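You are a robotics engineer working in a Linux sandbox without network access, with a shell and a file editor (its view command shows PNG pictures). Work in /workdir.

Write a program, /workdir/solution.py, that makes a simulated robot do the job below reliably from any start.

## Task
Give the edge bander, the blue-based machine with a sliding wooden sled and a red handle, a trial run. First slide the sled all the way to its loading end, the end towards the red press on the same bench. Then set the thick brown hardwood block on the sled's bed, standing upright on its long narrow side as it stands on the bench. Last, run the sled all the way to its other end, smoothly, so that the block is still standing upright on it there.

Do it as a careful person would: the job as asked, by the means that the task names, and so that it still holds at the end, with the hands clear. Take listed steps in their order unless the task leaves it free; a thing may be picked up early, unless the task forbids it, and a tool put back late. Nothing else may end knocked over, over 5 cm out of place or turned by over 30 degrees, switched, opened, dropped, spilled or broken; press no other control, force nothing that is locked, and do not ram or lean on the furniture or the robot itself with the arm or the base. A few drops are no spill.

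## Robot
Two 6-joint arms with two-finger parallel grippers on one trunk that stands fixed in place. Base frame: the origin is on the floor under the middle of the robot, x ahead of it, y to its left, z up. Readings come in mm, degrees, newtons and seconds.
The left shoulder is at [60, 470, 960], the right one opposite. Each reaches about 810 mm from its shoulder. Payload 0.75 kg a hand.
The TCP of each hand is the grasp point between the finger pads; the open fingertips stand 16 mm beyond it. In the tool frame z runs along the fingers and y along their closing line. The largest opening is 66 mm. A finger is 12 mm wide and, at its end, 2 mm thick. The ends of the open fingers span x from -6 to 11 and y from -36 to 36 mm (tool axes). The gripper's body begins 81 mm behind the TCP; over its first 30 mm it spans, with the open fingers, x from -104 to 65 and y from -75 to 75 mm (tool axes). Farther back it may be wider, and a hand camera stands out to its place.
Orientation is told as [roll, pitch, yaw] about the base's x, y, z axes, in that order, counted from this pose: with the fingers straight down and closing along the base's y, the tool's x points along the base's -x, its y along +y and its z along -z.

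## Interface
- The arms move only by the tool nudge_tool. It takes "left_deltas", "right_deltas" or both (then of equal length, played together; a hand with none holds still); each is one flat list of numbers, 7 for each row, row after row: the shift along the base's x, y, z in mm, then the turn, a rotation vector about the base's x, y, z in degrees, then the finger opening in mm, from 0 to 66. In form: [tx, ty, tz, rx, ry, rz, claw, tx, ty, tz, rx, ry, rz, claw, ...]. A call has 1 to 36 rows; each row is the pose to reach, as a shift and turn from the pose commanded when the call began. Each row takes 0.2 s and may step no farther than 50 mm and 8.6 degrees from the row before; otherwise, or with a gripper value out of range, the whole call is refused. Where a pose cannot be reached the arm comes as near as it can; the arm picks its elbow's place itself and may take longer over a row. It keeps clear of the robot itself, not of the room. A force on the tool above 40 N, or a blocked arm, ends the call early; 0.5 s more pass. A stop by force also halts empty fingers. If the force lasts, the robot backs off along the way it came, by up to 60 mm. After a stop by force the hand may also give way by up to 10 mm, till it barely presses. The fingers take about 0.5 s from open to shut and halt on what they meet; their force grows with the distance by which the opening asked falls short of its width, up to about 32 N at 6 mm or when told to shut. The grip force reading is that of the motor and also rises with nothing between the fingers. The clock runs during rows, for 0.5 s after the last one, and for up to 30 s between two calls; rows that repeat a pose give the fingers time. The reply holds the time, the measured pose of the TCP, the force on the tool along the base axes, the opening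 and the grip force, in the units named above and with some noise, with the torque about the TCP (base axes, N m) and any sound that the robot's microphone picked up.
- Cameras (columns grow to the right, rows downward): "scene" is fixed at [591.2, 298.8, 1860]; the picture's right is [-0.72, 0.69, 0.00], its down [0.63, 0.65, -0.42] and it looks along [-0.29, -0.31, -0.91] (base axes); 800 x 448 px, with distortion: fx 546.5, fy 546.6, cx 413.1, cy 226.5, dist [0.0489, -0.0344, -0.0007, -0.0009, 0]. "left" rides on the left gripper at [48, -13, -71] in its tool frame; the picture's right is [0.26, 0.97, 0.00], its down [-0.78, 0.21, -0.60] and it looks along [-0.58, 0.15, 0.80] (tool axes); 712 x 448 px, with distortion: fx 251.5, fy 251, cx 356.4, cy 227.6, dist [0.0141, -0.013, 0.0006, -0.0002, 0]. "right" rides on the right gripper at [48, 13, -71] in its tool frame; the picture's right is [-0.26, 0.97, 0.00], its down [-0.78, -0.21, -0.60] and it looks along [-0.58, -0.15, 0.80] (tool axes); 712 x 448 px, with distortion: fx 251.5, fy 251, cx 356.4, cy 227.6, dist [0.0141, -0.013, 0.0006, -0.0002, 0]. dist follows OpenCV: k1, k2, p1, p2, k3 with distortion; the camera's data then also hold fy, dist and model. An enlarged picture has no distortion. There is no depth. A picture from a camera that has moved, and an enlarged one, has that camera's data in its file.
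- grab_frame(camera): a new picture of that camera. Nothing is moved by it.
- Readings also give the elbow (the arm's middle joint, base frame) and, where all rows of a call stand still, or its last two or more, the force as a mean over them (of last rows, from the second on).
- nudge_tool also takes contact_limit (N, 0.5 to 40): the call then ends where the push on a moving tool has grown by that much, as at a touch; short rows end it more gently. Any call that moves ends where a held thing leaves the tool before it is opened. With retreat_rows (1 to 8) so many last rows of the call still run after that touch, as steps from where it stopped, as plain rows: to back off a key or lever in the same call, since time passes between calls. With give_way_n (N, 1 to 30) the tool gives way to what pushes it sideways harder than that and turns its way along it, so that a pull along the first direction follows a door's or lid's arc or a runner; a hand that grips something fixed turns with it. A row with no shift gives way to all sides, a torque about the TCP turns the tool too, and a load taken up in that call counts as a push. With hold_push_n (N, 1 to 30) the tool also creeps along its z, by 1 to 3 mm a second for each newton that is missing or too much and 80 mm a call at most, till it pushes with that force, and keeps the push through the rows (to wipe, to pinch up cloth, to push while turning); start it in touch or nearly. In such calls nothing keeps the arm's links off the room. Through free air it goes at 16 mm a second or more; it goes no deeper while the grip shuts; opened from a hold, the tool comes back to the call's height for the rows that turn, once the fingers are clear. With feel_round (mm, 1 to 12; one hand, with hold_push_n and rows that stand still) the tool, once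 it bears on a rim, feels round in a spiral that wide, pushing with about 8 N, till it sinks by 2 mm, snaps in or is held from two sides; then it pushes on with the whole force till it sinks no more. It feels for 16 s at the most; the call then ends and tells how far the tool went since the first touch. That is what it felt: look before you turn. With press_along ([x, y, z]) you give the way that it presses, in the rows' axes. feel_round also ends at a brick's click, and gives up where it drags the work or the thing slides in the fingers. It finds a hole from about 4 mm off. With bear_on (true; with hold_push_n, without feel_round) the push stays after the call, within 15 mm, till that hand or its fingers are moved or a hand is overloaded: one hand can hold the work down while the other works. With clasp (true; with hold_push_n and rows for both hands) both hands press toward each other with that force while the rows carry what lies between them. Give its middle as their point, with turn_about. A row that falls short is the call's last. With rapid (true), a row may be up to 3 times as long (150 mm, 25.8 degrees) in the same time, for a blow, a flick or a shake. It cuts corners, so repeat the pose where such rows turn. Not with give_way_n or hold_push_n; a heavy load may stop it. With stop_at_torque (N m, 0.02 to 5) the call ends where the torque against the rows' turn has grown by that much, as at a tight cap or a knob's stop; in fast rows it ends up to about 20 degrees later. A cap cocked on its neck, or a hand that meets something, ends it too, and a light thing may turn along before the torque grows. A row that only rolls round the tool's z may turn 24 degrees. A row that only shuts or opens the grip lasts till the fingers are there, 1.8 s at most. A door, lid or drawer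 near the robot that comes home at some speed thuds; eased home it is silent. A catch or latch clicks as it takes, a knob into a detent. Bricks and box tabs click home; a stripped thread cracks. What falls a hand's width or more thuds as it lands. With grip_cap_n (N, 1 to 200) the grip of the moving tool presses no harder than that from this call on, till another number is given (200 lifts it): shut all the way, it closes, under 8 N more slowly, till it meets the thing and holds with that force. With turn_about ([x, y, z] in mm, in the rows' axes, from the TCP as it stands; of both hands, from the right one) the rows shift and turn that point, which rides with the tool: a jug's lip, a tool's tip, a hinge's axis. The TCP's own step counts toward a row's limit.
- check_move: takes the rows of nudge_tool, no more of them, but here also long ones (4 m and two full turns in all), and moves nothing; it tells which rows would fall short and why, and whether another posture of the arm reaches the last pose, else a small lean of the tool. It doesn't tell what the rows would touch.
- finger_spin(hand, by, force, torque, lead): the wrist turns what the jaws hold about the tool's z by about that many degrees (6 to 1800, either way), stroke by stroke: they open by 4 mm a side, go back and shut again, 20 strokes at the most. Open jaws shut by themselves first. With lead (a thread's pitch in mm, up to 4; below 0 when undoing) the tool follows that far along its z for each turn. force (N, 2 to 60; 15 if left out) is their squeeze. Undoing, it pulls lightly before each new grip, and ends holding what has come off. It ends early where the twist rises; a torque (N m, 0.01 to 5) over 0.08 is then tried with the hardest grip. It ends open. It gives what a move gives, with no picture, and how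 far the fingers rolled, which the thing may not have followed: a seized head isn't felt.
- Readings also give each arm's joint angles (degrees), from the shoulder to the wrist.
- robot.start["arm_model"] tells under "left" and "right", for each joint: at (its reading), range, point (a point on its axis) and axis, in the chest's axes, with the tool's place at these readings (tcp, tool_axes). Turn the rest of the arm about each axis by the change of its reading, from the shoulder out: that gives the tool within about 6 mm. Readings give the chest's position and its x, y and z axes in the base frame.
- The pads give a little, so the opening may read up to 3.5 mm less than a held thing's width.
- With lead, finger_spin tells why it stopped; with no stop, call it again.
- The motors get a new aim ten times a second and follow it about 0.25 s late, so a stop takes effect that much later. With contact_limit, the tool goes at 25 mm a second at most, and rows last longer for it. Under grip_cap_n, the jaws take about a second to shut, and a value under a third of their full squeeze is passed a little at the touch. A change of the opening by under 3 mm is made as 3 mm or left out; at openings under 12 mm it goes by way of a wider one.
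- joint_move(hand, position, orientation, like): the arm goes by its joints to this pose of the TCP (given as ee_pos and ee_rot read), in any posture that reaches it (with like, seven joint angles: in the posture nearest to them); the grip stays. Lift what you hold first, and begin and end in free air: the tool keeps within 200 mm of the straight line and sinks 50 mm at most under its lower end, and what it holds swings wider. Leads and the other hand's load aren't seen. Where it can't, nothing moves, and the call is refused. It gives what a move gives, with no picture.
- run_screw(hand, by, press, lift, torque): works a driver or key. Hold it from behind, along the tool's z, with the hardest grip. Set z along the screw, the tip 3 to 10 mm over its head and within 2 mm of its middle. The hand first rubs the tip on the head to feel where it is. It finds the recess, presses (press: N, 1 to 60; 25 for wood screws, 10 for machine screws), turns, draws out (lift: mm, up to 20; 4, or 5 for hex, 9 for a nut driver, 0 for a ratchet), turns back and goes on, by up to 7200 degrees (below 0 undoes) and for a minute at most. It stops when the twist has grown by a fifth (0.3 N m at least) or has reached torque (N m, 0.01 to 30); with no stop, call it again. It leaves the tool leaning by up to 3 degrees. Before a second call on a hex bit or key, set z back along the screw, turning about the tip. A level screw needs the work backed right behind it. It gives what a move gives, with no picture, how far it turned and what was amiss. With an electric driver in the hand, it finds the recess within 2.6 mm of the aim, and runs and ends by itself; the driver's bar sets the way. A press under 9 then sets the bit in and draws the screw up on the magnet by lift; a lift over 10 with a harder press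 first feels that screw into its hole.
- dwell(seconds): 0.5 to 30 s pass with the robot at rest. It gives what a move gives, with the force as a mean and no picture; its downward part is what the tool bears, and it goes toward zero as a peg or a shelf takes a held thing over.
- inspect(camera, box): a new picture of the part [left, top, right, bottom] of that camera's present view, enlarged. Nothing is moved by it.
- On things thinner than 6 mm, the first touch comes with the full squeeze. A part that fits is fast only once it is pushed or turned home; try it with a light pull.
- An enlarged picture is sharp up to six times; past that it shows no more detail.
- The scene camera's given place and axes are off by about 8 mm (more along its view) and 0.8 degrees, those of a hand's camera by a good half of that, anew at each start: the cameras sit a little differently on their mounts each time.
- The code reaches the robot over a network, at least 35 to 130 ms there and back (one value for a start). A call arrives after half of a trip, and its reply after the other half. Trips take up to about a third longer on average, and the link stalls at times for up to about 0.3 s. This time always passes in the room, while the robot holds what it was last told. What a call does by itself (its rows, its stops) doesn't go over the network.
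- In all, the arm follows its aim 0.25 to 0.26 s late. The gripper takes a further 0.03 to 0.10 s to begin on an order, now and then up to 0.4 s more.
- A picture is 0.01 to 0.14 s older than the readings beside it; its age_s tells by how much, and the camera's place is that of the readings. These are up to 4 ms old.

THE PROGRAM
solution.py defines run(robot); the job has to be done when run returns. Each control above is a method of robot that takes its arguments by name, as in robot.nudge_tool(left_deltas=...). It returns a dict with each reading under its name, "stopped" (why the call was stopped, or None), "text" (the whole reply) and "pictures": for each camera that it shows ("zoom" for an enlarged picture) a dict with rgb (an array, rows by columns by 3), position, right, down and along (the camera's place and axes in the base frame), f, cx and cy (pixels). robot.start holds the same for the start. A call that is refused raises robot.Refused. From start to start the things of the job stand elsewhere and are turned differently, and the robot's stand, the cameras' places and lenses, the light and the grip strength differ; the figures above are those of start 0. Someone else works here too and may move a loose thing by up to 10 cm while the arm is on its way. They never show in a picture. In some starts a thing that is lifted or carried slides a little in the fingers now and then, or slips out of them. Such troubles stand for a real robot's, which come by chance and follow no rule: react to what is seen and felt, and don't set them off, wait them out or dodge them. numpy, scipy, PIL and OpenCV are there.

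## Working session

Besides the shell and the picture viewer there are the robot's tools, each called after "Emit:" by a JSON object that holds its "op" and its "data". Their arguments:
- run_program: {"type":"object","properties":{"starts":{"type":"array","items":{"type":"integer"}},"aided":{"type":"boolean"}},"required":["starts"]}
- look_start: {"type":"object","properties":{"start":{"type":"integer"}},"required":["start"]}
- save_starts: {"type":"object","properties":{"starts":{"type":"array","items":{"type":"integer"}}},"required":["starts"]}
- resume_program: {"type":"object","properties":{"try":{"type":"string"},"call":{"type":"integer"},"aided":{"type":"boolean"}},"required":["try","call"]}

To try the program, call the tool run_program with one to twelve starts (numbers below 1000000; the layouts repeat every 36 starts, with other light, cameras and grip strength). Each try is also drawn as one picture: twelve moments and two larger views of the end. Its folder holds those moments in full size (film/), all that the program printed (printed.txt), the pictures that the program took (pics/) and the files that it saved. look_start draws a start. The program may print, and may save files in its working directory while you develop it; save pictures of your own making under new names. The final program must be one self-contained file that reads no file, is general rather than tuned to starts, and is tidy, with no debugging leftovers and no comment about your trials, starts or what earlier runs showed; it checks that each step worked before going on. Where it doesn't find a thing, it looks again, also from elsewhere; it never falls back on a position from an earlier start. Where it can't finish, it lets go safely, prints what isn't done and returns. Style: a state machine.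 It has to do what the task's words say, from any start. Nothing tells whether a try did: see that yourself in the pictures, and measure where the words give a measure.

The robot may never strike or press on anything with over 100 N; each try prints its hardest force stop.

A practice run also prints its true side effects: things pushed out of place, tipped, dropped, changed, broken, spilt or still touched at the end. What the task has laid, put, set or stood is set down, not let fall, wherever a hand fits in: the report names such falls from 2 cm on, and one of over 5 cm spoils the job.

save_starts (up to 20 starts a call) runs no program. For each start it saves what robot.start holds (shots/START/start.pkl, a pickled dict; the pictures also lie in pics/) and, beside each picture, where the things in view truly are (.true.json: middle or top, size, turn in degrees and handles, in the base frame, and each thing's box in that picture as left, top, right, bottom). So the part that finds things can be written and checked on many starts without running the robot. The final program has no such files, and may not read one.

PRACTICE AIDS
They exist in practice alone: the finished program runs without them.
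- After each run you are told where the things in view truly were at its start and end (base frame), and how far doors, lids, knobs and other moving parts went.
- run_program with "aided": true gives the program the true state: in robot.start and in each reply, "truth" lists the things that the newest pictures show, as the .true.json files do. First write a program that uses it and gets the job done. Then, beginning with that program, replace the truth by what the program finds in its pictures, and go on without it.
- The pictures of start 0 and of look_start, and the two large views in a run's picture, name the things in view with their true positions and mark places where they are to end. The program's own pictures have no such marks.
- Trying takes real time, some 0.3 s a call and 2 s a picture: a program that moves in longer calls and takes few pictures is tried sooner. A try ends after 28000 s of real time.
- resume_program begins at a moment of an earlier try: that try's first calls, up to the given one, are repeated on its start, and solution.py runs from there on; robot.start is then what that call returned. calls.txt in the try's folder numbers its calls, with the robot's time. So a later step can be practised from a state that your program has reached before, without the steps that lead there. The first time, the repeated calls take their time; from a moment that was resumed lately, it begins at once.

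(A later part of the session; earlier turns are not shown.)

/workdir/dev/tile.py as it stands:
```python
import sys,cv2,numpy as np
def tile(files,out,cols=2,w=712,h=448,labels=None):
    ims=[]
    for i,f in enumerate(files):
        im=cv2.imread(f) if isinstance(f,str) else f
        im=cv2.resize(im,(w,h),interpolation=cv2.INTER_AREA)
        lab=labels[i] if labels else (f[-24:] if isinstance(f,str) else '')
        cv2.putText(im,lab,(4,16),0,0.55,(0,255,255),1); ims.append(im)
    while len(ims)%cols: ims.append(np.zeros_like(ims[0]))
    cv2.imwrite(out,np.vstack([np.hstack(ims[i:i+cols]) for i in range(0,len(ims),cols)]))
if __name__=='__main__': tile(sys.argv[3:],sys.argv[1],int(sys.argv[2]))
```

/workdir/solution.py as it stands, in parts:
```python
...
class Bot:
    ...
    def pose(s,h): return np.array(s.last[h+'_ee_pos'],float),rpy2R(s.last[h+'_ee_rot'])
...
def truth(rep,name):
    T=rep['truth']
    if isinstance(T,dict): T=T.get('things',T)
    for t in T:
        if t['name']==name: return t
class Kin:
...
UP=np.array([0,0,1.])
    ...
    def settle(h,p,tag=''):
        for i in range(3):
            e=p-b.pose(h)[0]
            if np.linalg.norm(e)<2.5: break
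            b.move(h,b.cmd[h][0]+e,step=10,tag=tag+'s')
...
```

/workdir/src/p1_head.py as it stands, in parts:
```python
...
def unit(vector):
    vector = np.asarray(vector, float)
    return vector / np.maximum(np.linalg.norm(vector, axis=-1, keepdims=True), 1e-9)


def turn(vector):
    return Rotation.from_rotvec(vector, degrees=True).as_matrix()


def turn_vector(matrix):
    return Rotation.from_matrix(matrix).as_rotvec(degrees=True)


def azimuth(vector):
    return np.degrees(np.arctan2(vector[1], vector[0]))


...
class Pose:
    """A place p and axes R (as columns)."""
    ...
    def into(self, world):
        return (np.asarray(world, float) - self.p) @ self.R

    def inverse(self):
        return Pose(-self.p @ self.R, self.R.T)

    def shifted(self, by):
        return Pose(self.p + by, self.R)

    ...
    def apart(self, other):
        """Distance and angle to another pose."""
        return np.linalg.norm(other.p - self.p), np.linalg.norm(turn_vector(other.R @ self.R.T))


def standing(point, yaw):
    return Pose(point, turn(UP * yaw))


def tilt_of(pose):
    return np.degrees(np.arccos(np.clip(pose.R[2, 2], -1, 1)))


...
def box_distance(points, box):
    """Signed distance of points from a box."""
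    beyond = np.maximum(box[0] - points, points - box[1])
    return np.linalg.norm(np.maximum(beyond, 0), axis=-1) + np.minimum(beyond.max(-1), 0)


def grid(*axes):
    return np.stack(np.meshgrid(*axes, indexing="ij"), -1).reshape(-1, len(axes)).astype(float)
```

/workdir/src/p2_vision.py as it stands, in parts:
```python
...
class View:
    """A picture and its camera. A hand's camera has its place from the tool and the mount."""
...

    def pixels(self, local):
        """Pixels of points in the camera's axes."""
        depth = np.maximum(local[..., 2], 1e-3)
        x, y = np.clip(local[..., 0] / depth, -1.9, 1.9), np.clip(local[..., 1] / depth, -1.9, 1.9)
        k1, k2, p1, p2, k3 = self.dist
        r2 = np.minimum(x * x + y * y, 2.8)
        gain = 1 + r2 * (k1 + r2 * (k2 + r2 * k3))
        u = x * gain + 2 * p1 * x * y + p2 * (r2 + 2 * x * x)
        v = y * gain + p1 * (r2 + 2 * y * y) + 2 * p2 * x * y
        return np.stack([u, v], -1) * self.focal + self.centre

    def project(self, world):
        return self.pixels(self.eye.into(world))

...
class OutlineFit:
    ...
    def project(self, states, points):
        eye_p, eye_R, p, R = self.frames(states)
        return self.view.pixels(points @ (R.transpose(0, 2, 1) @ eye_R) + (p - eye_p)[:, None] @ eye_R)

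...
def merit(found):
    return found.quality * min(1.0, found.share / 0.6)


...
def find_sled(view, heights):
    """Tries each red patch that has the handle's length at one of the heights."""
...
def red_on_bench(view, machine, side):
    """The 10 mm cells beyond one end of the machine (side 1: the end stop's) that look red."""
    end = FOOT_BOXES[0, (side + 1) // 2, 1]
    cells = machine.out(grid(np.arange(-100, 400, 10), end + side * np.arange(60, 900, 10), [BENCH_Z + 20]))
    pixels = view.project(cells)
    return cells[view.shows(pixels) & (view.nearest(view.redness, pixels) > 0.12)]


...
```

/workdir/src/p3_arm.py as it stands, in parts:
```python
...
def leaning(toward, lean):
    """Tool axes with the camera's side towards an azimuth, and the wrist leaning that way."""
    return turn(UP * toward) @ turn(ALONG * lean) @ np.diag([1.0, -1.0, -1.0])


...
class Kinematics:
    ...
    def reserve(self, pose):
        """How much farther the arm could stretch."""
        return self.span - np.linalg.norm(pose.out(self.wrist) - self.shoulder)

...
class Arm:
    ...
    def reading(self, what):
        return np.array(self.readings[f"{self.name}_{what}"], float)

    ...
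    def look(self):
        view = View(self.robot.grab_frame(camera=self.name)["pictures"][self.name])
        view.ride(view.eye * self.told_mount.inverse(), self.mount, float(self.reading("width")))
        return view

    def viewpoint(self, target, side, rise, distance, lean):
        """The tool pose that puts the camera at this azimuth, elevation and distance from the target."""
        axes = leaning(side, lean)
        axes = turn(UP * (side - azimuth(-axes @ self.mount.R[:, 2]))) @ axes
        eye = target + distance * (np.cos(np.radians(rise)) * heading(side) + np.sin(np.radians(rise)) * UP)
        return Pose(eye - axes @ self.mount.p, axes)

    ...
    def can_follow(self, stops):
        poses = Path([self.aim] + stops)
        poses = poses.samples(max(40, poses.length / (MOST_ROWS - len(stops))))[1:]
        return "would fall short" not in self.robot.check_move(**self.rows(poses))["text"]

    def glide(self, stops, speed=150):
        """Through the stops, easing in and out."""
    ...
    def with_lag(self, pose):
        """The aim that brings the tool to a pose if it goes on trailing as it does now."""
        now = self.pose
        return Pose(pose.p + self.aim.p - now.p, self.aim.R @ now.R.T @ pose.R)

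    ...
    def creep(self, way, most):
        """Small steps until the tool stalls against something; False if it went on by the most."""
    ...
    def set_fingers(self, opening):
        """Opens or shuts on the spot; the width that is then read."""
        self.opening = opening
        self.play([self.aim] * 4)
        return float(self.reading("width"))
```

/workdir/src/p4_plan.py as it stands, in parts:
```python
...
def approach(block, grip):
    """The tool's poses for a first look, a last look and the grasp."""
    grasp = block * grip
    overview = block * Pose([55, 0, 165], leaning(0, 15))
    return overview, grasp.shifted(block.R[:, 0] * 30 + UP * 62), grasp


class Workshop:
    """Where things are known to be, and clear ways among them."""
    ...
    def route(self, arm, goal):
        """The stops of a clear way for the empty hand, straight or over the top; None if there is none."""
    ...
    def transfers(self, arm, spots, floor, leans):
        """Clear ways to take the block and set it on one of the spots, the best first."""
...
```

```bash
cd /workdir; cat > src/p5_job.py <<'E'

# ---------------------------------------------------------------- the job

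class State(Enum):
    FIND_MACHINE = auto()
    FIND_PRESS = auto()
    GRIP_HANDLE = auto()
    SLIDE_SLED = auto()
    RELEASE_HANDLE = auto()
    WATCH_BED = auto()
    FIND_BLOCK = auto()
    APPROACH_BLOCK = auto()
    GRIP_BLOCK = auto()
    CARRY_BLOCK = auto()
    SET_BLOCK = auto()
    RELEASE_BLOCK = auto()
    CHECK_LOAD = auto()
    CHECK_RESULT = auto()
    GIVE_UP = auto()
    DONE = auto()


MOST_VISITS = 8
FOUND, FOLLOWED = 0.68, 0.5
HANDLE_OPENING = 42.0
STEPS = ("the sled has not been slid to its loading end", "the block does not stand on the sled's bed",
         "the sled has not been run to its other end with the block standing on it")


class Job:
    """Each state is the method of its name, and returns the next state."""

    def __init__(self, robot):
        self.robot = robot
        readings = dict(robot.start)
        self.left, self.right = Arm(robot, "left", readings), Arm(robot, "right", readings)
        self.shop = Workshop(self.left.chest)
        self.steps_done = 0
        self.press_side = None
        self.scene_eye = self.watch_eye = None
        self.stalled = False
        self.transfer = self.hold = self.load = None

    def run(self):
        state, visits = State.FIND_MACHINE, Counter()
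        while state is not State.DONE:
            visits[state] += 1
            if visits[state] > MOST_VISITS:
                state = State.GIVE_UP
            try:
                state = getattr(self, state.name.lower())()
            except self.robot.Refused as refusal:
                print("A call was refused:", refusal)
                state = State.DONE if state is State.GIVE_UP else State.GIVE_UP
        print("Not done: " + "; ".join(STEPS[self.steps_done:]) + "." if self.steps_done < len(STEPS) else "Done.")

    # ------------------------------------------------------------ moving and looking

    def travel(self, arm, goal):
        stops = self.shop.route(arm, goal)
        return bool(stops) and arm.glide(stops)

    def park(self, arm):
        side = np.sign(arm.joints.shoulder[1])
        return self.travel(arm, Pose(arm.joints.shoulder + [210, -side * 40, 170], leaning(180, 0)))

    def look_from(self, arm, target, side, rise, distance):
        """A picture of the target from that direction, leaning the hand as reach and room allow."""
        for lean in np.array([0, 10, -10, 20]) + 66 - rise:
            goal = arm.viewpoint(target, side, rise, distance, lean)
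            if arm.joints.reserve(goal) > REACH_RESERVE and self.travel(arm, goal):
                return arm.look()
        return None

    def scene(self):
        view = View(self.robot.grab_frame(camera="scene")["pictures"]["scene"])
        view.eye = self.scene_eye or view.eye
        return view

    def sled_end(self, side):
        return self.shop.machine * Pose(ALONG * TRAVEL * min(side, 0))

    # ------------------------------------------------------------ the machine and the press

    def machine_views(self):
        yield View(self.robot.start["pictures"]["scene"])
        self.park(self.left)
        self.park(self.right)
        yield self.scene()
        for arm, y in ((self.right, -150), (self.left, 150), (self.right, -450), (self.left, 450)):
            if self.travel(arm, self.shop.chest * Pose([330, y, 190], leaning(180, 20))):
                yield arm.look()
                self.park(arm)

    def find_machine(self):
        for view in self.machine_views():
            sled = find_sled(view, self.shop.chest.p[2] + np.arange(-220, 81, 60))
            if merit(sled) > FOUND:
                view.eye = sled.eye
                machine = find_machine(view, sled.pose)
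                if machine.quality > 0.4:
                    self.shop.sled, self.shop.machine = sled.pose, machine.pose
                    return State.FIND_PRESS
        return State.GIVE_UP

    def find_press(self):
        machine = self.shop.machine
        for arm, end, side in ((self.left, 1, 205), (self.left, 1, 235), (self.right, -1, 155), (self.left, 1, 180)):
            beyond = machine.out([110, FOOT_BOXES[0, (end + 1) // 2, 1] + end * 200, BENCH_Z + 50])
            view = self.look_from(arm, beyond, side, 42, 340)
            red = red_on_bench(view, machine, end) if view else []
            if len(red) > 100:
                self.press_side = end
                self.shop.press = find_press(view, machine, red[np.argmin(machine.into(red)[:, :2].sum(1))])[1]
                return State.GRIP_HANDLE
        return State.GIVE_UP

    # ------------------------------------------------------------ the sled

    def handle_grasp(self, back):
        """The tool across the handle's bar, leaning away from the machine, and drawn back by so much."""
        return self.shop.sled * Pose([0, -20, 4], turn(-20 * ALONG) @ leaning(270, 0)) * Pose(-UP * back)

    def see_sled(self, doubt):
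        """Updates the sled's place from the right hand's camera; how far that moved it, or None."""
        view = self.right.look()
        if self.load:
            view.hide(self.shop.sled * self.load, BLOCK_BOX)
        found = fit(view, sled_outline, self.shop.sled, eye_turn=3.5, shift=doubt)
        if merit(found) < FOLLOWED:
            return None
        change, self.shop.sled = found.pose.p - self.shop.sled.p, found.pose
        return change

    def grip_handle(self):
        arm, shop = self.right, self.shop
        arm.opening = HANDLE_OPENING
        if not self.travel(arm, self.handle_grasp(115)):
            return State.GRIP_HANDLE if self.park(self.left) else State.GIVE_UP
        for doubt, back in ((12, 50), (5, 0)):
            change = self.see_sled(doubt)
            if change is None:
                return State.FIND_MACHINE
            if self.steps_done == 0 and not self.stalled:
                shop.machine = shop.machine.shifted(change)
            if not arm.glide([arm.with_lag(self.handle_grasp(back))], 60):
                arm.glide([arm.aim * Pose(-UP * 50)], 60)
                return State.GRIP_HANDLE
        arm.settle(self.handle_grasp(0), within=6)
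        if 6 < arm.set_fingers(0) < 18:
            return State.SLIDE_SLED
        self.stalled = False
        return State.RELEASE_HANDLE

    def slide_sled(self):
        arm, shop = self.right, self.shop
        side = self.press_side if self.steps_done == 0 else -self.press_side
        way, start = side * shop.machine.R[:, 1], arm.pose.p
        distance = (self.sled_end(side).p - shop.sled.p) @ way
        if distance > 8:
            arm.glide([arm.aim.shifted(way * (distance - 4))], 48)
        self.stalled = arm.creep(way, 30)
        shop.sled = shop.sled.shifted(way * ((arm.pose.p - start) @ way))
        shop.block = shop.sled * self.load if self.load else shop.block
        return State.RELEASE_HANDLE

    def release_handle(self):
        arm, shop = self.right, self.shop
        arm.set_fingers(HANDLE_OPENING)
        arm.glide([arm.aim * Pose(-UP * 115)], 90)
        if self.see_sled((3, 10, 3)) is None:
            return State.FIND_MACHINE
        side = self.press_side if self.steps_done == 0 else -self.press_side
        short = side * shop.sled.into(self.sled_end(side).p)[1]
        if not self.stalled or short > 10:
            return State.GRIP_HANDLE
        if self.steps_done:
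            return State.CHECK_RESULT
        shop.machine = shop.machine.shifted(shop.sled.p - self.sled_end(side).p)
        self.steps_done = 1
        return State.WATCH_BED

    def watch_bed(self):
        """Sets the right hand's camera beside the bed, and trues it and the scene camera on the sled."""
        self.watch_eye = self.aim_at_bed()
        found = fit(self.scene(), sled_outline, self.shop.sled, eye_shift=8, eye_turn=0.8)
        if merit(found) > FOLLOWED:
            self.scene_eye = found.eye
        return State.FIND_BLOCK

    def aim_at_bed(self):
        self.right.opening = OPEN
        view = self.look_from(self.right, self.shop.sled.out([100, 10, 45]), 219, 30, 270)
        if view is None:
            return None
        if self.load:
            view.hide(self.shop.sled * self.load, BLOCK_BOX)
        found = fit(view, sled_outline, self.shop.sled, eye_turn=3.5, eye_shift=3)
        return found.eye if merit(found) > FOLLOWED else None

    # ------------------------------------------------------------ the block

    def block_views(self):
        yield self.scene()
        for y, side, rise in ((330, 190, 55), (300, 240, 50), (380, 140, 55), (80, 140, 50), (560, 180, 55)):
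            view = self.look_from(self.left, self.shop.machine.out([30, y, BENCH_Z + 40]), side, rise, 300)
            if view:
                yield view
        self.park(self.left)
        yield self.scene()

    def find_block(self):
        self.left.opening = OPEN
        for view in self.block_views():
            found = find_block(view, self.shop.machine)
            if merit(found) > FOUND:
                self.shop.block = found.pose
                return State.APPROACH_BLOCK
        return State.GIVE_UP

    def plan_transfer(self):
        """Straight to the bed where the hand has room for the lean that this needs, else to a free spot first."""
        for spots, floor, leans in ((BED_PLACES, BED_Z, range(10, 70, 5)), (REGRIP_PLACES, BENCH_Z, range(0, 50, 10))):
            for way in self.shop.transfers(self.left, spots, floor, leans)[:6]:
                stops = approach(way.block, way.grip)
                if self.left.can_follow([Pose(stops[0].p, leaning(180, 10)), *stops,
                                         *(pose * way.grip for pose in (*way.carry, way.target))]):
                    return way
        return None

    def see_block(self, doubt):
        """Updates the block's place from the left hand's camera; the camera's true turn, or None."""
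        view, block = self.left.look(), self.transfer.block
        found = fit(view, block_outline, block, eye_turn=(3, 3, 0), shift=(doubt, doubt, 3), spin=(0, 0, 4))
        if merit(found) < FOUND:
            found = find_block(view, self.shop.machine, block.p)
        if merit(found) < FOUND:
            return None
        flipped = found.pose.R[:, 0] @ block.R[:, 0] < 0
        self.shop.block = found.pose * standing([0, 0, 0], 180 * flipped)
        return found.eye.R @ view.eye.R.T

    def approach_block(self):
        arm, shop = self.left, self.shop
        self.transfer = self.plan_transfer()
        if self.transfer is None:
            return State.GIVE_UP
        if not self.travel(arm, approach(self.transfer.block, self.transfer.grip)[0]):
            return State.FIND_BLOCK
        for stage, doubt in ((1, 10), (2, 5)):
            bias = self.see_block(doubt)
            if bias is None:
                arm.glide([arm.aim.shifted(UP * 50)])
                return State.FIND_BLOCK
            mm, degrees = shop.block.apart(self.transfer.block)
            if mm > 18 or degrees > 10:
                return State.APPROACH_BLOCK
            self.transfer = self.transfer._replace(block=shop.block)
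            goal = approach(shop.block, self.transfer.grip)[stage]
            goal = Pose(goal.p, bias.T @ goal.R)
            if not arm.glide([arm.with_lag(goal)], 110 if stage == 1 else 50):
                arm.glide([arm.aim.shifted(UP * 70)], 60)
                return State.FIND_BLOCK
        arm.settle(goal, within=6)
        return State.GRIP_BLOCK

    def holds_block(self):
        return BLOCK[1] - 7 < self.left.reading("width") < BLOCK[1] + 5

    def grip_block(self):
        self.left.set_fingers(0)
        if not self.holds_block():
            return State.RELEASE_BLOCK
        hold = self.transfer.block.inverse() * self.left.pose
        self.hold, self.shop.block = Pose(hold.p * [1, 0, 1], hold.R), None
        return State.CARRY_BLOCK

    def carry_block(self):
        arm = self.left
        stops = [pose * self.hold for pose in self.transfer.carry]
        stops[0] = arm.pose.shifted(UP * (stops[0].p - arm.pose.p)[2])
        carried = (arm.glide([arm.with_lag(stops[0])], 70) and arm.settle(stops[0], within=6)
                   and arm.glide([arm.with_lag(stop) for stop in stops[1:]], 110) and arm.settle(stops[-1], within=6))
        return State.SET_BLOCK if self.holds_block() else State.RELEASE_BLOCK

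    def see_load(self, expected, shift, spin):
        """The block at or over the bed, as the watching camera or else the scene camera shows it."""
        if self.watch_eye:
            view = self.right.look()
            view.eye = self.watch_eye
            found = fit(view, block_outline, expected, shift=shift, spin=spin)
            if merit(found) > FOLLOWED:
                return found.pose
        found = fit(self.scene(), block_outline, expected, shift=shift, spin=spin)
        return found.pose if merit(found) > FOUND else None

    def set_block(self):
        arm, target = self.left, self.transfer.target
        onto_bed = self.shop.machine.into(target.p)[2] > BLOCK[2] / 2 + BED_Z - 1
        for gap in (30, 10):
            seen = onto_bed and self.see_load(arm.pose * self.hold.inverse(), 7, 4)
            if seen:
                self.hold = seen.inverse() * arm.pose
            goal = target.shifted(UP * gap) * self.hold
            arm.glide([arm.with_lag(goal)], 40)
            arm.settle(goal, within=5)
            if not self.holds_block():
                return State.RELEASE_BLOCK
        arm.creep(-UP, 25)
        self.shop.block = arm.pose * self.hold.inverse()
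        return State.RELEASE_BLOCK

    def release_block(self):
        arm = self.left
        arm.set_fingers(OPEN)
        back = unit(arm.pose.R[:, 0] * [1, 1, 0])
        arm.glide([arm.aim.shifted(back * 35 + UP * 80)], 60)
        self.hold = None
        return State.CHECK_LOAD if self.shop.block and self.on_bed(self.shop.block, 20) else State.FIND_BLOCK

    def on_bed(self, block, slack):
        """Whether the block stands upright on the free part of the bed."""
        foot = self.shop.sled.into(block.out(BLOCK_CORNERS[BLOCK_CORNERS[:, 2] < 0]))
        inside = np.all(box_distance(foot[:, :2], FREE_BED) < slack)
        return inside and np.all(np.abs(foot[:, 2] - BED_Z) < slack) and tilt_of(block) < 2 * slack

    def check_load(self):
        self.park(self.left)
        seen = self.see_load(self.shop.block, 7, 4)
        if not seen or not self.on_bed(seen, 6):
            return State.FIND_BLOCK
        self.shop.block, self.load = seen, self.shop.sled.inverse() * seen
        self.steps_done = 2
        return State.GRIP_HANDLE

    # ------------------------------------------------------------ the end

    def check_result(self):
        self.watch_eye = self.aim_at_bed()
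        seen = self.see_load(self.shop.sled * self.load, 7, 4)
        self.steps_done = 3 if seen and self.on_bed(seen, 6) else 1
        self.park(self.right)
        return State.DONE

    def give_up(self):
        if self.hold and self.holds_block():
            self.left.creep(-UP, 160)
        for arm, opening in ((self.left, OPEN), (self.right, HANDLE_OPENING)):
            if arm.opening < opening:
                arm.set_fingers(opening)
                arm.glide([arm.aim.shifted(UP * 90)], 60)
            self.park(arm)
        return State.DONE


def run(robot):
    Job(robot).run()
E
python3 - <<'E'
p='/workdir/src/p2_vision.py'; s=open(p).read()
s=s.replace('''    def pixels(self, local):''','''    def hide(self, pose, box):
        """Mask out a box, with a margin."""
        corners = self.project(pose.out(grid(*(np.asarray(box) + [[-8], [8]]).T)))
        cv2.fillConvexPoly(self.hidden, cv2.convexHull(np.int32(corners)), 1)

    def pixels(self, local):''')
open(p,'w').write(s)
E
cat > dev/debug.py <<'E'


# ================================================================ DEBUG LAYER
import pickle as _pk, time as _tm, sys as _sys, traceback as _tb
np.set_printoptions(precision=1, suppress=True, linewidth=220)
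class _D: n = 0; truth = {}; last = None; job = None; clock = 0
def _note(rep):
    T = rep.get("truth")
    if T:
        for t in (T.get("things", T) if isinstance(T, dict) else T): _D.truth[t["name"]] = t
class _Spy:
    def __init__(s, r): s.r = r; s.start = r.start; s.Refused = r.Refused; _note(r.start)
    def __getattr__(s, name):
        def call(**kw):
            rep = getattr(s.r, name)(**kw); _note(rep)
            if name == "check_move" and "short" in rep["text"]: print("   check:", rep["text"][:260])
            if name == "nudge_tool":
                _D.clock = rep["clock"]
                extra = [l for l in rep["text"].split("\n") if ":" not in l[:24] or "sound" in l.lower() or "heard" in l.lower()]
                if rep["stopped"] or any(w in rep["text"].lower() for w in ("sound", "heard", "thud", "short", "left the")): print("   !!", rep["stopped"], "|", extra)
            if name == "grab_frame":
                _D.n += 1; _D.last = f"{_D.n:02d}{kw['camera']}"
                b = _D.truth.get("hardwood block"); sl = _D.truth.get("bander sled")
                print(f"   pic {_D.last}", f"TRUE block {b['centre']} yaw {b['yaw']} tilt {b['tilt']}" if b else "", f"sled {sl['handles'][0]} s={sl['now']}" if sl else "")
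                j = _D.job
                _pk.dump(dict(pic=rep["pictures"][kw["camera"]], cam=kw["camera"], truth=dict(_D.truth), widths={a.name: float(a.reading("width")) for a in (j.left, j.right)},
                              mounts={a.name: [(m.p, m.R) for m in (a.told_mount, a.mount)] for a in (j.left, j.right)},
                              shop={k: (v.p, v.R) for k, v in vars(j.shop).items() if v}), open(f"v{_D.last}.pkl", "wb"))
            return rep
        return call
_play = Arm.play
def _play2(s, poses):
    ok = _play(s, poses); p = s.pose
    print(f"   t={_D.clock:.1f} {s.name[0].upper()} n={len(poses)} p={p.p} lag={p.p-poses[-1].p} r={turn_vector(p.R@poses[-1].R.T)} F={s.reading('contact_force')} w={s.reading('width')} g={s.reading('gripper_force')} q={np.rint(s.angles).astype(int)}" + ("" if ok else " FAILED"))
    return ok
Arm.play = _play2
_fit = fit
def fit(view, outline, pose, **d):
    f = _fit(view, outline, pose, **d)
    who = _sys._getframe(1).f_code.co_name
    if f.pose is None: print("   fit", outline.__name__, who, "none"); return f
    print(f"   fit {outline.__name__[:-8]} [{who}] q={f.quality:.2f} sh={f.share:.2f} p={f.pose.p} yaw={azimuth(f.pose.R[:,0]):.1f} tilt={tilt_of(f.pose):.1f} d={f.pose.p-pose.p} eye={turn_vector(f.eye.R@view.eye.R.T)}")
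    if outline is not finger_outline and (who != "<listcomp>" or merit(f) > .5):
        im = np.ascontiguousarray(view.rgb[:, :, ::-1]).copy(); im[view.hidden > 0] //= 2
        for u in view.pixels(f.eye.into(f.pose.out(outline(f.pose.into(f.eye.p))[0][:, 0]))): cv2.circle(im, (int(u[0] * 4), int(u[1] * 4)), 4, (0, 255, 0), -1, cv2.LINE_AA, 2)
        cv2.imwrite(f"f{_D.last or '00'}_{outline.__name__[:-8]}.jpg", im)
    return f
def _wrap(name):
    m = getattr(Job, name)
    def w(s):
        print(f"== {name.upper()} t={_D.clock:.1f}"); r = m(s)
        if name == "find_press" and s.shop.press: print("   press", s.shop.press.p, "in machine", s.shop.machine.into(s.shop.press.p))
        return r
    setattr(Job, name, w)
for _s in State:
    if _s is not State.DONE: _wrap(_s.name.lower())
_plan = Job.plan_transfer
def _plan2(s):
    x = _plan(s)
    print("   plan", x and f"a={azimuth(x.block.R[:,0])%360:.0f} lean {180-tilt_of(x.grip):.0f} tgt {s.shop.machine.into(x.target.p)} via {len(x.carry)-2}")
    return x
Job.plan_transfer = _plan2
def run(robot):
    _D.job = Job(_Spy(robot)); _D.job.run()
E
cat > build.sh <<'E'
#!/bin/bash
cd /workdir
python3 - "$1" <<'P'
import glob,sys
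s='\n\n\n'.join(open(f).read().strip('\n') for f in sorted(glob.glob('src/p*.py')))+'\n'
if sys.argv[1]=='debug': s+=open('dev/debug.py').read()
open('solution.py','w').write(s)
compile(s,'solution.py','exec')
P
E
chmod +x build.sh; ./build.sh debug; wc solution.py
```

```text
 1189  6596 57024 solution.py
```

Emit:
{"op": "run_program", "data": {"starts": [10], "aided": true}}

```text
start 10: the program ran to its end; ended at 139 s after 61 calls; force stops 0; side effects: bander sled was not taken as far as it goes; picture: runs/007_start10/film.png
truly, at the start (base frame, mm): bander sled middle [496.0, -127.0, 909.0], slid to 120.0 (shut 0.0, open 280.0); hardwood block middle [372.0, 240.0, 892.0], turned -96.0 degrees; bander sled bed top [524.0, -133.0, 910.0], turned -90.0 degrees; glue roller middle [600.0, -162.0, 936.0], turned to -0.0 degrees (shut 0.0, open 360.0); glue roller arm middle [622.0, -162.0, 967.0], slid to -0.0 (shut 0.0, open 30.0); bander heater switch middle [622.0, -318.0, 955.0], turned to -24.0 degrees (shut -24.0, open 24.0); glue heat dial middle [622.0, -395.0, 950.0], turned to -0.0 degrees (shut 0.0, open 120.0)
truly, at the end (base frame, mm): bander sled middle [496.0, -7.0, 909.0], slid to 0.1 (shut 0.0, open 280.0); hardwood block middle [492.0, -5.0, 953.0], turned -90.0 degrees; bander sled bed top [524.0, -13.0, 910.0], turned -90.0 degrees; press heater switch middle [472.0, 505.0, 915.0], turned to -24.0 degrees (shut -24.0, open 24.0); teak moulding piece middle [384.0, -620.0, 864.0], turned -90.0 degrees; glue heat dial middle [622.0, -395.0, 950.0], turned to -0.0 degrees (shut 0.0, open 120.0); bander heater switch middle [622.0, -318.0, 955.0], turned to -24.0 degrees (shut -24.0, open 24.0); glue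 brush middle [354.0, 720.0, 858.0], turned -90.0 degrees
truly, parts that move: bander sled slides from 0 (shut) to 280 (open) mm: 120 at the start, -0 to 121.2 on the way, 0.1 at the end; glue roller turns from 0 (shut) to 360 (open) degrees: -0 at the start, -0 to -0 on the way, -0 at the end; glue roller arm slides from 0 (shut) to 30 (open) mm: -0 at the start, -0 to -0 on the way, -0 at the end; bander heater switch turns from -24 (shut) to 24 (open) degrees: -24 at the start, -24 to -24 on the way, -24 at the end; glue heat dial turns from 0 (shut) to 120 (open) degrees: -0 at the start, -0 to -0 on the way, -0 at the end; press heater switch turns from -24 (shut) to 24 (open) degrees: -24 at the start, -24 to -24 on the way, -24 at the end; press wheel turns from 0 (shut) to 1080 (open) degrees: 0 at the start, 0 to 0 on the way, 0 at the end; press platen slides from 0 (shut) to 60 (open) mm: 0 at the start, 0 to 0 on the way, 0 at the end
4 tilt=0.0 d=[ 1.5 -0.1  0.6] eye=[-0.1  1.8 -0. ]
   fit block [find_block] q=0.44 sh=0.80 p=[ 712.8 -579.4  891.2] yaw=96.2 tilt=0.0 d=[2.  0.3 0.6] eye=[ 0.1  1.7 -0. ]
   fit block [find_block] q=0.49 sh=0.80 p=[ 731.9 -633.6  891.4] yaw=97.0 tilt=0.0 d=[ 1.7 -0.4  0.7] eye=[-0.3  1.6 -0. ]
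   t=115.3 L n=14 p=[ 324.3  150.  1065.3] lag=[-2.7  4.   4.3] r=[-0.3  1.1 -0.2] F=[-5.5  9.1 -4.4] w=65.5 g=0.1 q=[50  0 90  2 74 -2]
   pic 17left TRUE block [492.0, -5.0, 953.0] yaw -90.0 tilt 0 sled [392.0, -10.0, 916.0] s=0.1
   fit block [find_block] q=0.40 sh=0.90 p=[637.4 276.1 890.8] yaw=92.2 tilt=0.0 d=[2.4 4.7 0.2] eye=[3.3 1.2 0. ]
   fit block [find_block] q=0.40 sh=0.90 p=[638.  275.8 890.8] yaw=92.5 tilt=0.0 d=[2.3 4.  0.2] eye=[ 3.2  1.1 -0. ]
   fit block [find_block] q=0.39 sh=0.89 p=[632.9 272.9 890.8] yaw=93.1 tilt=0.0 d=[3.1 2.1 0.2] eye=[2.9 1.4 0. ]
   t=123.7 L n=18 p=[ 310.3  551.1 1076.3] lag=[-2.7  0.1  5.9] r=[-1.3  0.1 -0.2] F=[-7.5 -4.2 -6.7] w=65.5 g=0.0 q=[-24 -24 111   8  84 -36]
   pic 18left TRUE block [492.0, -5.0, 953.0] yaw -90.0 tilt 0 sled [392.0, -10.0, 916.0] s=0.1
   fit block [find_block] q=0.07 sh=0.85 p=[880.7 266.6 890.2] yaw=0.2 tilt=0.0 d=[-0.9 -0.9 -0.4] eye=[-0.8 -2.8 -0. ]
   fit block [find_block] q=0.57 sh=0.58 p=[790.2 270.8 890.5] yaw=155.0 tilt=0.0 d=[-1.2 -1.9 -0.2] eye=[ 0.9 -1.3  0. ]
   fit block [find_block] q=0.30 sh=1.00 p=[391.4 602.  889.8] yaw=94.7 tilt=0.0 d=[-1.3 -3.3 -0.8] eye=[ 0.6 -0.6 -0. ]
   t=129.8 L n=9 p=[ 268.2  431.5 1136.9] lag=[-2.   1.5  6.9] r=[-1.1 -0.3 -0. ] F=[ -7.3   2.9 -10.2] w=65.5 g=0.0 q=[ 10 -26 100   1 105  10]
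   pic 19scene TRUE block [492.0, -5.0, 953.0] yaw -90.0 tilt 0 sled [392.0, -10.0, 916.0] s=0.1
   fit block [find_block] q=0.38 sh=1.00 p=[737.6 338.6 890.6] yaw=90.5 tilt=0.0 d=[ 1.  -0.1 -0.1] eye=[0. 0. 0.]
   fit block [find_block] q=0.38 sh=1.00 p=[737.6 338.6 890.5] yaw=90.5 tilt=0.0 d=[ 0.1 -0.2 -0.1] eye=[0. 0. 0.]
   fit block [find_block] q=0.39 sh=0.74 p=[ 362.5 -615.5  890.5] yaw=0.6 tilt=0.0 d=[-6.5 -2.3 -0.2] eye=[0. 0. 0.]
== GIVE_UP t=129.8
   t=135.0 L n=5 p=[ 268.5  431.2 1137.5] lag=[-1.7  1.2  7.5] r=[-1.1 -0.4 -0.1] F=[-5.3  2.2 -5.3] w=65.5 g=0.1 q=[ 10 -26 100   1 105  10]
   t=138.7 R n=16 p=[ 272.3 -429.2 1129.1] lag=[ 2.1  0.8 -0.9] r=[ 0.7  0.8 -0.1] F=[ 3.2  2.1 -8. ] w=65.5 g=0.1 q=[ 10 -25 101   1 104  10]
Not done: the block does not stand on the sled's bed; the sled has not been run to its other end with the block standing on it.
```

```bash
cd /workdir; head -110 runs/007_start10/printed.txt | cut -c1-210
```

```text
   fit finger [__init__] q=1.00 sh=1.00 p=[ 285.9   50.5 1074.4] yaw=179.9 tilt=179.3 d=[0. 0. 0.] eye=[0.2 0.  0.1]
   fit finger [__init__] q=0.98 sh=1.00 p=[ 314.9 -162.  1075.7] yaw=-179.9 tilt=179.4 d=[0. 0. 0.] eye=[-0.1  0.   0.3]
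== FIND_MACHINE t=0.0
   fit sled [find_sled] q=0.88 sh=1.00 p=[ 404.7 -139.7  911.3] yaw=0.6 tilt=0.0 d=[-10.1 -35.6  51.3] eye=[0. 0. 0.]
   fit sled [find_sled] q=0.88 sh=1.00 p=[ 404.7 -139.7  912.4] yaw=0.6 tilt=0.0 d=[-11.4 -38.8  -7.6] eye=[0. 0. 0.]
   fit foot [find_machine] q=0.71 sh=0.78 p=[403.4 -22.2 911.3] yaw=0.6 tilt=0.0 d=[ 0.  -2.5  0. ] eye=[0. 0. 0.]
== FIND_PRESS t=0.0
   t=4.9 L n=13 p=[ 358.7  293.5 1078.3] lag=[-0.1 -1.   1.2] r=[-0.1  0.9 -0.4] F=[  9.1 -10.6   5.5] w=66.1 g=0.0 q=[ 41 -12 103 -20  76  58]
   pic 01left TRUE block [372.0, 240.0, 892.0] yaw -96.0 tilt 0 sled [392.0, -130.0, 916.0] s=120.0
   press [456.2 426.1 845.3] in machine [ 57.6 447.7 -66. ]
== GRIP_HANDLE t=4.9
   t=9.4 R n=19 p=[ 364.9 -158.6 1014.6] lag=[-0.7  1.6 -8.7] r=[-1.   2.3  0.2] F=[11.2 16.1  4.6] w=42.0 g=0.0 q=[ 52   8  90 -15  72 -35]
   pic 02right TRUE block [372.0, 240.0, 892.0] yaw -96.0 tilt 0 sled [392.0, -130.0, 916.0] s=120.0
   fit sled [see_sled] q=0.91 sh=0.78 p=[ 389.1 -126.1  915.9] yaw=0.6 tilt=0.0 d=[-15.6  13.7   4.6] eye=[-1.9  1.2  3.3]
   t=12.2 R n=9 p=[ 372.7 -149.1  983. ] lag=[-0.2 -1.3  7.4] r=[0.6 1.2 0.2] F=[2.4 1.2 6.8] w=42.0 g=0.1 q=[ 53   9  96 -18  62 -31]
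   pic 03right TRUE block [372.0, 240.0, 892.0] yaw -96.0 tilt 0 sled [392.0, -130.0, 916.0] s=120.0
   fit sled [see_sled] q=0.91 sh=0.74 p=[ 389.4 -126.1  915.3] yaw=0.6 tilt=0.0 d=[ 0.3 -0.1 -0.6] eye=[-2.2  1.1  3.1]
   t=15.2 R n=10 p=[ 387.1 -145.4  918.7] lag=[-2.7 -0.6  6.8] r=[0.6 1.1 0.3] F=[-0.7  1.7  5.6] w=42.0 g=0.1 q=[ 51  16  98 -19  54 -30]
   t=16.8 R n=4 p=[ 389.6 -146.5  918.8] lag=[-0.2 -1.7  6.9] r=[ 1.   1.  -0.7] F=[-1.8 -4.5  2.9] w=12.3 g=31.1 q=[ 51  16  98 -19  54 -29]
== SLIDE_SLED t=16.8
   t=20.6 R n=16 p=[390.3 -38.7 917.3] lag=[ 1.7 -7.4  5.4] r=[ 0.5  1.3 -1.5] F=[-12.  -23.3   2. ] w=11.8 g=31.3 q=[ 59  34  70 -19  67 -24]
   t=21.9 R n=4 p=[390.  -35.  917.3] lag=[ 1.5 -6.7  5.4] r=[ 0.5  1.3 -1.5] F=[-12.3 -23.7   0.7] w=11.8 g=30.9 q=[ 59  34  69 -19  68 -24]
   t=23.3 R n=4 p=[390.3 -32.3 917.1] lag=[ 1.8 -7.   5.2] r=[ 0.5  1.3 -1.5] F=[-12.  -22.8   2.7] w=11.8 g=31.1 q=[ 59  35  68 -19  68 -24]
   t=24.6 R n=4 p=[390.  -28.8 917.4] lag=[ 1.5 -6.5  5.5] r=[ 0.5  1.3 -1.5] F=[-12.7 -23.9   1.1] w=11.8 g=30.6 q=[ 59  35  67 -19  68 -24]
   t=26.0 R n=4 p=[390.  -25.9 917. ] lag=[ 1.6 -6.6  5.1] r=[ 0.4  1.4 -1.5] F=[-12.2 -24.4  -0.4] w=11.5 g=30.7 q=[ 60  36  66 -19  69 -24]
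   t=27.4 R n=4 p=[390.1 -24.7 917. ] lag=[ 1.7 -8.4  5.1] r=[ 0.2  1.5 -1.7] F=[-15.3 -28.5   1.5] w=11.5 g=31.1 q=[ 60  36  65 -18  70 -24]
   t=28.7 R n=4 p=[390.3 -24.6 916.8] lag=[  1.9 -11.3   4.9] r=[-0.3  1.7 -1.9] F=[-17.1 -33.1   2.8] w=11.5 g=31.3 q=[ 60  37  64 -18  71 -24]
== RELEASE_HANDLE t=28.7
   t=30.3 R n=4 p=[386.9 -17.4 913.9] lag=[-1.5 -4.1  2. ] r=[ 0.1  1.4 -0.2] F=[-5.  -9.7  2.2] w=41.4 g=0.0 q=[ 60  37  64 -18  70 -25]
   t=33.0 R n=11 p=[348.1 -13.5 995.6] lag=[  1.3  -1.  -23.5] r=[-2.4  2.6  0.1] F=[-1.3 -2.7 -9.3] w=41.4 g=0.1 q=[ 64  34  54 -18  86 -26]
   pic 04right TRUE block [372.0, 240.0, 892.0] yaw -96.0 tilt 0 sled [392.0, -10.0, 916.0] s=0.0
   fit sled [see_sled] q=0.94 sh=0.72 p=[388.7  -5.2 914.1] yaw=0.6 tilt=0.0 d=[ 0.7 -0.9 -1.2] eye=[-1.9  1.3  3.3]
== WATCH_BED t=33.0
   t=36.6 R n=13 p=[ 367.9  -93.2 1058.2] lag=[  1.1   2.6 -11.4] r=[-1.1  1.4  0.8] F=[11.8 15.1  4. ] w=65.5 g=0.0 q=[51  3 93 -1 50  3]
   pic 05right TRUE block [372.0, 240.0, 892.0] yaw -96.0 tilt 0 sled [392.0, -10.0, 916.0] s=0.0
   fit sled [aim_at_bed] q=0.82 sh=0.96 p=[388.7  -5.2 914.1] yaw=0.6 tilt=0.0 d=[0. 0. 0.] eye=[-1.9  0.3  3.4]
   pic 06scene TRUE block [372.0, 240.0, 892.0] yaw -96.0 tilt 0 sled [392.0, -10.0, 916.0] s=0.0
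   fit sled [watch_bed] q=0.94 sh=1.00 p=[388.7  -5.2 914.1] yaw=0.6 tilt=0.0 d=[0. 0. 0.] eye=[ 0.7  0.7 -0. ]
== FIND_BLOCK t=36.6
   pic 07scene TRUE block [372.0, 240.0, 892.0] yaw -96.0 tilt 0 sled [392.0, -10.0, 916.0] s=0.0
   fit block [find_block] q=0.74 sh=1.00 p=[366.5 245.8 888.7] yaw=84.8 tilt=0.0 d=[ 1.   1.  -1.9] eye=[0. 0. 0.]
   fit block [find_block] q=0.74 sh=1.00 p=[366.5 245.8 888.7] yaw=84.8 tilt=0.0 d=[-0.2  1.3 -1.9] eye=[0. 0. 0.]
   fit block [find_block] q=0.39 sh=0.74 p=[ 362.6 -615.5  890.5] yaw=0.6 tilt=0.0 d=[-6.4 -2.3 -0.2] eye=[0. 0. 0.]
== APPROACH_BLOCK t=36.6
   plan a=85 lean 35 tgt [104.   10.   36.5] via 1
   t=48.2 L n=21 p=[ 369.2  302.9 1059.5] lag=[-2.3  2.3  5.8] r=[-0.2  1.8 -0. ] F=[-10.7   3.8  -7. ] w=66.1 g=0.1 q=[ 20  -4  96  15  86 -76]
   pic 08left TRUE block [372.0, 240.0, 892.0] yaw -96.0 tilt 0 sled [392.0, -10.0, 916.0] s=0.0
   fit block [see_block] q=0.96 sh=1.00 p=[372.8 235.2 894. ] yaw=85.9 tilt=0.0 d=[  6.3 -10.6   5.3] eye=[ 3.4 -0.9 -0. ]
   t=51.0 L n=9 p=[376.  279.1 977.8] lag=[-2.3  1.3  9.1] r=[-0.1  1.1 -1.2] F=[ 0.9 -0.8  5.6] w=66.1 g=0.0 q=[  12    0  114   42   67 -101]
   pic 09left TRUE block [372.0, 240.0, 892.0] yaw -96.0 tilt 0 sled [392.0, -10.0, 916.0] s=0.0
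   fit block [see_block] q=0.94 sh=0.75 p=[378.7 238.4 898.1] yaw=87.2 tilt=0.0 d=[6.  3.1 4.1] eye=[ 3.4 -0.3  0. ]
   t=54.0 L n=11 p=[381.  254.7 917.3] lag=[-0.7  2.6  9.8] r=[-0.2  1.1 -0.9] F=[3.2 0.8 6.5] w=66.1 g=0.1 q=[  16    7  119   48   55 -106]
== GRIP_BLOCK t=54.0
   t=55.6 L n=4 p=[380.8 254.1 916.9] lag=[-0.9  2.   9.4] r=[-0.5  1.  -0.9] F=[1.6 2.8 7.4] w=39.5 g=31.1 q=[  16    7  119   48   55 -106]
== CARRY_BLOCK t=55.6
   t=58.3 L n=11 p=[380.3 255.8 992.3] lag=[-1.4  3.7 -9.7] r=[ 0.6  3.6 -0.4] F=[  1.   -0.5 -13.2] w=39.5 g=31.2 q=[ 16   1 110  41  67 -92]
   t=60.3 L n=7 p=[ 381.   254.8 1010.5] lag=[ -1.2   4.4 -10.6] r=[ 1.   3.8 -0.6] F=[  2.2   0.4 -11.5] w=39.5 g=31.1 q=[ 16  -1 109  41  68 -92]
   t=64.1 L n=16 p=[ 494.    21.1 1015.9] lag=[ 0.4  3.7 -6.1] r=[ 0.7  2.2 -0.8] F=[-23.1  18.  -11.1] w=39.5 g=31.1 q=[ 37  40  47  31  69 -58]
== SET_BLOCK t=64.1
   pic 10right TRUE block [494.0, 4.0, 989.0] yaw -91.0 tilt 4 sled [392.0, -10.0, 916.0] s=0.0
   fit block [see_load] q=0.75 sh=0.89 p=[494.9  14.3 980.3] yaw=90.1 tilt=1.8 d=[  0.2   9.2 -16.9] eye=[0. 0. 0.]
   t=66.4 L n=6 p=[ 492.9   12.7 1016.2] lag=[ 0.7  4.3 -6.3] r=[ 0.6  2.1 -0.7] F=[-23.2  19.  -11.6] w=39.5 g=30.7 q=[ 38  42  42  30  72 -54]
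   pic 11right TRUE block [493.0, -4.0, 990.0] yaw -90.0 tilt 2 sled [392.0, -10.0, 916.0] s=0.0
   fit block [see_load] q=0.73 sh=0.88 p=[493.7   5.9 980.2] yaw=90.8 tilt=0.9 d=[ 0.8 -0.6 -0.3] eye=[0. 0. 0.]
   t=69.1 L n=7 p=[492.   12.5 992.8] lag=[  0.3   4.2 -10.1] r=[ 1.   2.2 -0.4] F=[10.7 -6.3  2.1] w=39.5 g=31.0 q=[ 38  42  46  31  70 -56]
   t=70.6 L n=4 p=[492.3  12.1 991.3] lag=[ 0.6  3.8 -8.6] r=[ 0.9  2.1 -0.4] F=[ 9.7 -7.2  2. ] w=39.5 g=30.8 q=[ 38  43  46  31  69 -56]
   t=71.9 L n=4 p=[491.7  12.5 984.9] lag=[  0.    4.2 -12. ] r=[ 1.1  2.3 -0.6] F=[ 3.2 -2.3  0.2] w=39.5 g=30.6 q=[ 38  43  47  31  68 -56]
   t=73.3 L n=4 p=[491.4  12.1 982.7] lag=[ -0.3   3.8 -11.2] r=[ 1.1  2.3 -0.6] F=[11.  -7.8  3.5] w=39.5 g=31.0 q=[ 38  43  47  31  68 -56]
   t=74.7 L n=4 p=[491.8  11.7 981.1] lag=[ 0.1  3.4 -9.8] r=[ 0.8  2.3 -0.4] F=[ 14.6 -10.6   4.3] w=39.5 g=31.3 q=[ 38  43  48  31  68 -57]
   t=76.0 L n=4 p=[492.3  11.  980.1] lag=[ 0.6  2.7 -7.8] r=[ 0.5  2.2 -0.4] F=[ 20.5 -13.8   8.4] w=39.5 g=30.6 q=[ 38  42  48  32  67 -57]
   t=77.4 L n=4 p=[492.4  11.  980.1] lag=[ 0.7  2.7 -4.8] r=[ 0.3  2.1 -0.4] F=[ 19.  -12.6  10.1] w=39.5 g=31.2 q=[ 38  42  49  32  67 -57]
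== RELEASE_BLOCK t=77.4
   t=78.9 L n=4 p=[492.   11.4 979.8] lag=[ 0.3  3.1 -5.1] r=[ 0.4  2.1 -0.5] F=[-11.5   9.6  -3.9] w=65.5 g=0.1 q=[ 38  42  49  32  67 -57]
   t=81.9 L n=12 p=[ 491.5   41.9 1042.7] lag=[  1.1  -1.4 -22.2] r=[ 1.4  3.4 -1. ] F=[-2.2 -0.4 -8.2] w=65.5 g=0.0 q=[ 35  40  41  31  79 -54]
== CHECK_LOAD t=81.9
   t=86.3 L n=19 p=[ 274.1  430.1 1136.4] lag=[3.9 0.1 6.4] r=[-1.   0.3 -0.2] F=[ 9.1 -3.3  5.9] w=65.5 g=0.1 q=[ 10 -25  99   1 105  10]
   pic 12right TRUE block [492.0, -5.0, 953.0] yaw -90.0 tilt 0 sled [392.0, -10.0, 916.0] s=0.1
   fit block [see_load] q=0.88 sh=0.94 p=[491.5   4.3 941.3] yaw=90.5 tilt=1.0 d=[-1.2  0.1 -2.8] eye=[0. 0. 0.]
== FIND_BLOCK t=86.3
   pic 13scene TRUE block [492.0, -5.0, 953.0] yaw -90.0 tilt 0 sled [392.0, -10.0, 916.0] s=0.1
   fit block [find_block] q=0.39 sh=1.00 p=[737.5 338.7 890.5] yaw=90.5 tilt=0.0 d=[ 0.9 -0.1 -0.1] eye=[0. 0. 0.]
   fit block [find_block] q=0.39 sh=0.74 p=[ 362.5 -615.6  890.5] yaw=0.7 tilt=0.0 d=[-6.5 -2.3 -0.1] eye=[0. 0. 0.]
   fit block [find_block] q=0.39 sh=1.00 p=[737.5 338.7 890.5] yaw=90.5 tilt=0.0 d=[ 0.  -0.1 -0.1] eye=[0. 0. 0.]
   t=92.9 L n=9 p=[ 316.5  306.6 1080. ] lag=[-1.3  2.8  9.6] r=[-1.1  0.  -0.1] F=[-0.4  1.1  6.1] w=65.5 g=0.0 q=[ 36 -17 105  -5  82  34]
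   pic 14left TRUE block [492.0, -5.0, 953.0] yaw -90.0 tilt 0 sled [392.0, -10.0, 916.0] s=0.1
   fit block [find_block] q=0.39 sh=1.00 p=[677.  367.6 890.7] yaw=108.0 tilt=0.0 d=[ 0.4 -6.8  0.1] eye=[-3.  -1.3  0. ]
   fit block [find_block] q=0.39 sh=1.00 p=[676.5 367.5 890.7] yaw=107.9 tilt=0.0 d=[-0.1 -6.1  0.1] eye=[-3.  -1.2  0. ]
   fit block [find_block] q=0.39 sh=1.00 p=[668.1 362.6 890.8] yaw=109.8 tilt=0.0 d=[ 2.8 -5.4  0.1] eye=[-4.1 -0.9 -0. ]
   t=99.7 L n=12 p=[ 360.   195.9 1066. ] lag=[-1.4  2.5  5. ] r=[ 0.3 -0.6 -0.6] F=[-9.  13.1 -8.1] w=65.5 g=0.1 q=[ 50  10  78 -16  94  98]
   pic 15left TRUE block [492.0, -5.0, 953.0] yaw -90.0 tilt 0 sled [392.0, -10.0, 916.0] s=0.1
   fit block [find_block] q=0.52 sh=0.80 p=[545.9 184.  890.3] yaw=1.1 tilt=0.0 d=[ 5.5 -8.6 -0.3] eye=[-2.   2.6  0. ]
   fit block [find_block] q=0.39 sh=1.00 p=[609.3 430.4 890.4] yaw=49.3 tilt=0.0 d=[-1.1  3.1 -0.3] eye=[ 0.5 -0.2  0. ]
   fit block [find_block] q=0.50 sh=0.79 p=[551.2 185.6 889.9] yaw=1.1 tilt=0.0 d=[  5.5 -12.4  -0.7] eye=[-1.6  2.1  0. ]
   t=108.0 L n=20 p=[ 335.   437.3 1072.5] lag=[-0.6  1.3  2.1] r=[-1.   2.  -0.1] F=[-3.1 -1.4 -8.8] w=65.5 g=0.0 q=[  0 -19 108  10  86 -53]
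   pic 16left TRUE block [492.0, -5.0, 953.0] yaw -90.0 tilt 0 sled [392.0, -10.0, 916.0] s=0.1
   fit block [find_block] q=0.46 sh=0.79 p=[ 719.  -597.6  891.3] yaw=96.4 tilt=0.0 d=[ 1.5 -0.1  0.6] eye=[-0.1  1.8 -0. ]
   fit block [find_block] q=0.44 sh=0.80 p=[ 712.8 -579.4  891.2] yaw=96.2 tilt=0.0 d=[2.  0.3 0.6] eye=[ 0.1  1.7 -0. ]
   fit block [find_block] q=0.49 sh=0.80 p=[ 731.9 -633.6  891.4] yaw=97.0 tilt=0.0 d=[ 1.7 -0.4  0.7] eye=[-0.3  1.6 -0. ]
   t=115.3 L n=14 p=[ 324.3  150.  1065.3] lag=[-2.7  4.   4.3] r=[-0.3  1.1 -0.2] F=[-5.5  9.1 -4.4] w=65.5 g=0.1 q=[50  0 90  2 74 -2]
   pic 17left TRUE block [492.0, -5.0, 953.0] yaw -90.0 tilt 0 sled [392.0, -10.0, 916.0] s=0.1
   fit block [find_block] q=0.40 sh=0.90 p=[637.4 276.1 890.8] yaw=92.2 tilt=0.0 d=[2.4 4.7 0.2] eye=[3.3 1.2 0. ]
   fit block [find_block] q=0.40 sh=0.90 p=[638.  275.8 890.8] yaw=92.5 tilt=0.0 d=[2.3 4.  0.2] eye=[ 3.2  1.1 -0. ]
   fit block [find_block] q=0.39 sh=0.89 p=[632.9 272.9 890.8] yaw=93.1 tilt=0.0 d=[3.1 2.1 0.2] eye=[2.9 1.4 0. ]
   t=123.7 L n=18 p=[ 310.3  551.1 1076.3] lag=[-2.7  0.1  5.9] r=[-1.3  0.1 -0.2] F=[-7.5 -4.2 -6.7] w=65.5 g=0.0 q=[-24 -24 111   8  84 -36]
   pic 18left TRUE block [492.0, -5.0, 953.0] yaw -90.0 tilt 0 sled [392.0, -10.0, 916.0] s=0.1
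   fit block [find_block] q=0.07 sh=0.85 p=[880.7 266.6 890.2] yaw=0.2 tilt=0.0 d=[-0.9 -0.9 -0.4] eye=[-0.8 -2.8 -0. ]
   fit block [find_block] q=0.57 sh=0.58 p=[790.2 270.8 890.5] yaw=155.0 tilt=0.0 d=[-1.2 -1.9 -0.2] eye=[ 0.9 -1.3  0. ]
   fit block [find_block] q=0.30 sh=1.00 p=[391.4 602.  889.8] yaw=94.7 tilt=0.0 d=[-1.3 -3.3 -0.8] eye=[ 0.6 -0.6 -0. ]
   t=129.8 L n=9 p=[ 268.2  431.5 1136.9] lag=[-2.   1.5  6.9] r=[-1.1 -0.3 -0. ] F=[ -7.3   2.9 -10.2] w=65.5 g=0.0 q=[ 10 -26 100   1 105  10]
   pic 19scene TRUE block [492.0, -5.0, 953.0] yaw -90.0 tilt 0 sled [392.0, -10.0, 916.0] s=0.1
```

```bash
cd /workdir/runs/007_start10; ls; python3 ../../dev/tile.py ../../dev/t.png 3 pics/*left.png 2>/dev/null; python3 ../../dev/tile.py ../../dev/t.png 3 $(ls pics/*left.png | sed -n 2p) $(ls f0[2-9]*.jpg f1[0-2]*.jpg | head -11)
```

```text
calls.txt
f00_foot.jpg
f00_sled.jpg
f02right_sled.jpg
f03right_sled.jpg
f04right_sled.jpg
f05right_sled.jpg
f06scene_sled.jpg
f07scene_block.jpg
f08left_block.jpg
f09left_block.jpg
f10right_block.jpg
f11right_block.jpg
f12right_block.jpg
f13scene_block.jpg
f14left_block.jpg
f15left_block.jpg
f16left_block.jpg
f17left_block.jpg
f18left_block.jpg
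f19scene_block.jpg
film
film.png
pics
printed.txt
solution.py
v01left.pkl
v02right.pkl
v03right.pkl
v04right.pkl
v05right.pkl
v06scene.pkl
v07scene.pkl
v08left.pkl
v09left.pkl
v10right.pkl
v11right.pkl
v12right.pkl
v13scene.pkl
v14left.pkl
v15left.pkl
v16left.pkl
v17left.pkl
v18left.pkl
v19scene.pkl
```

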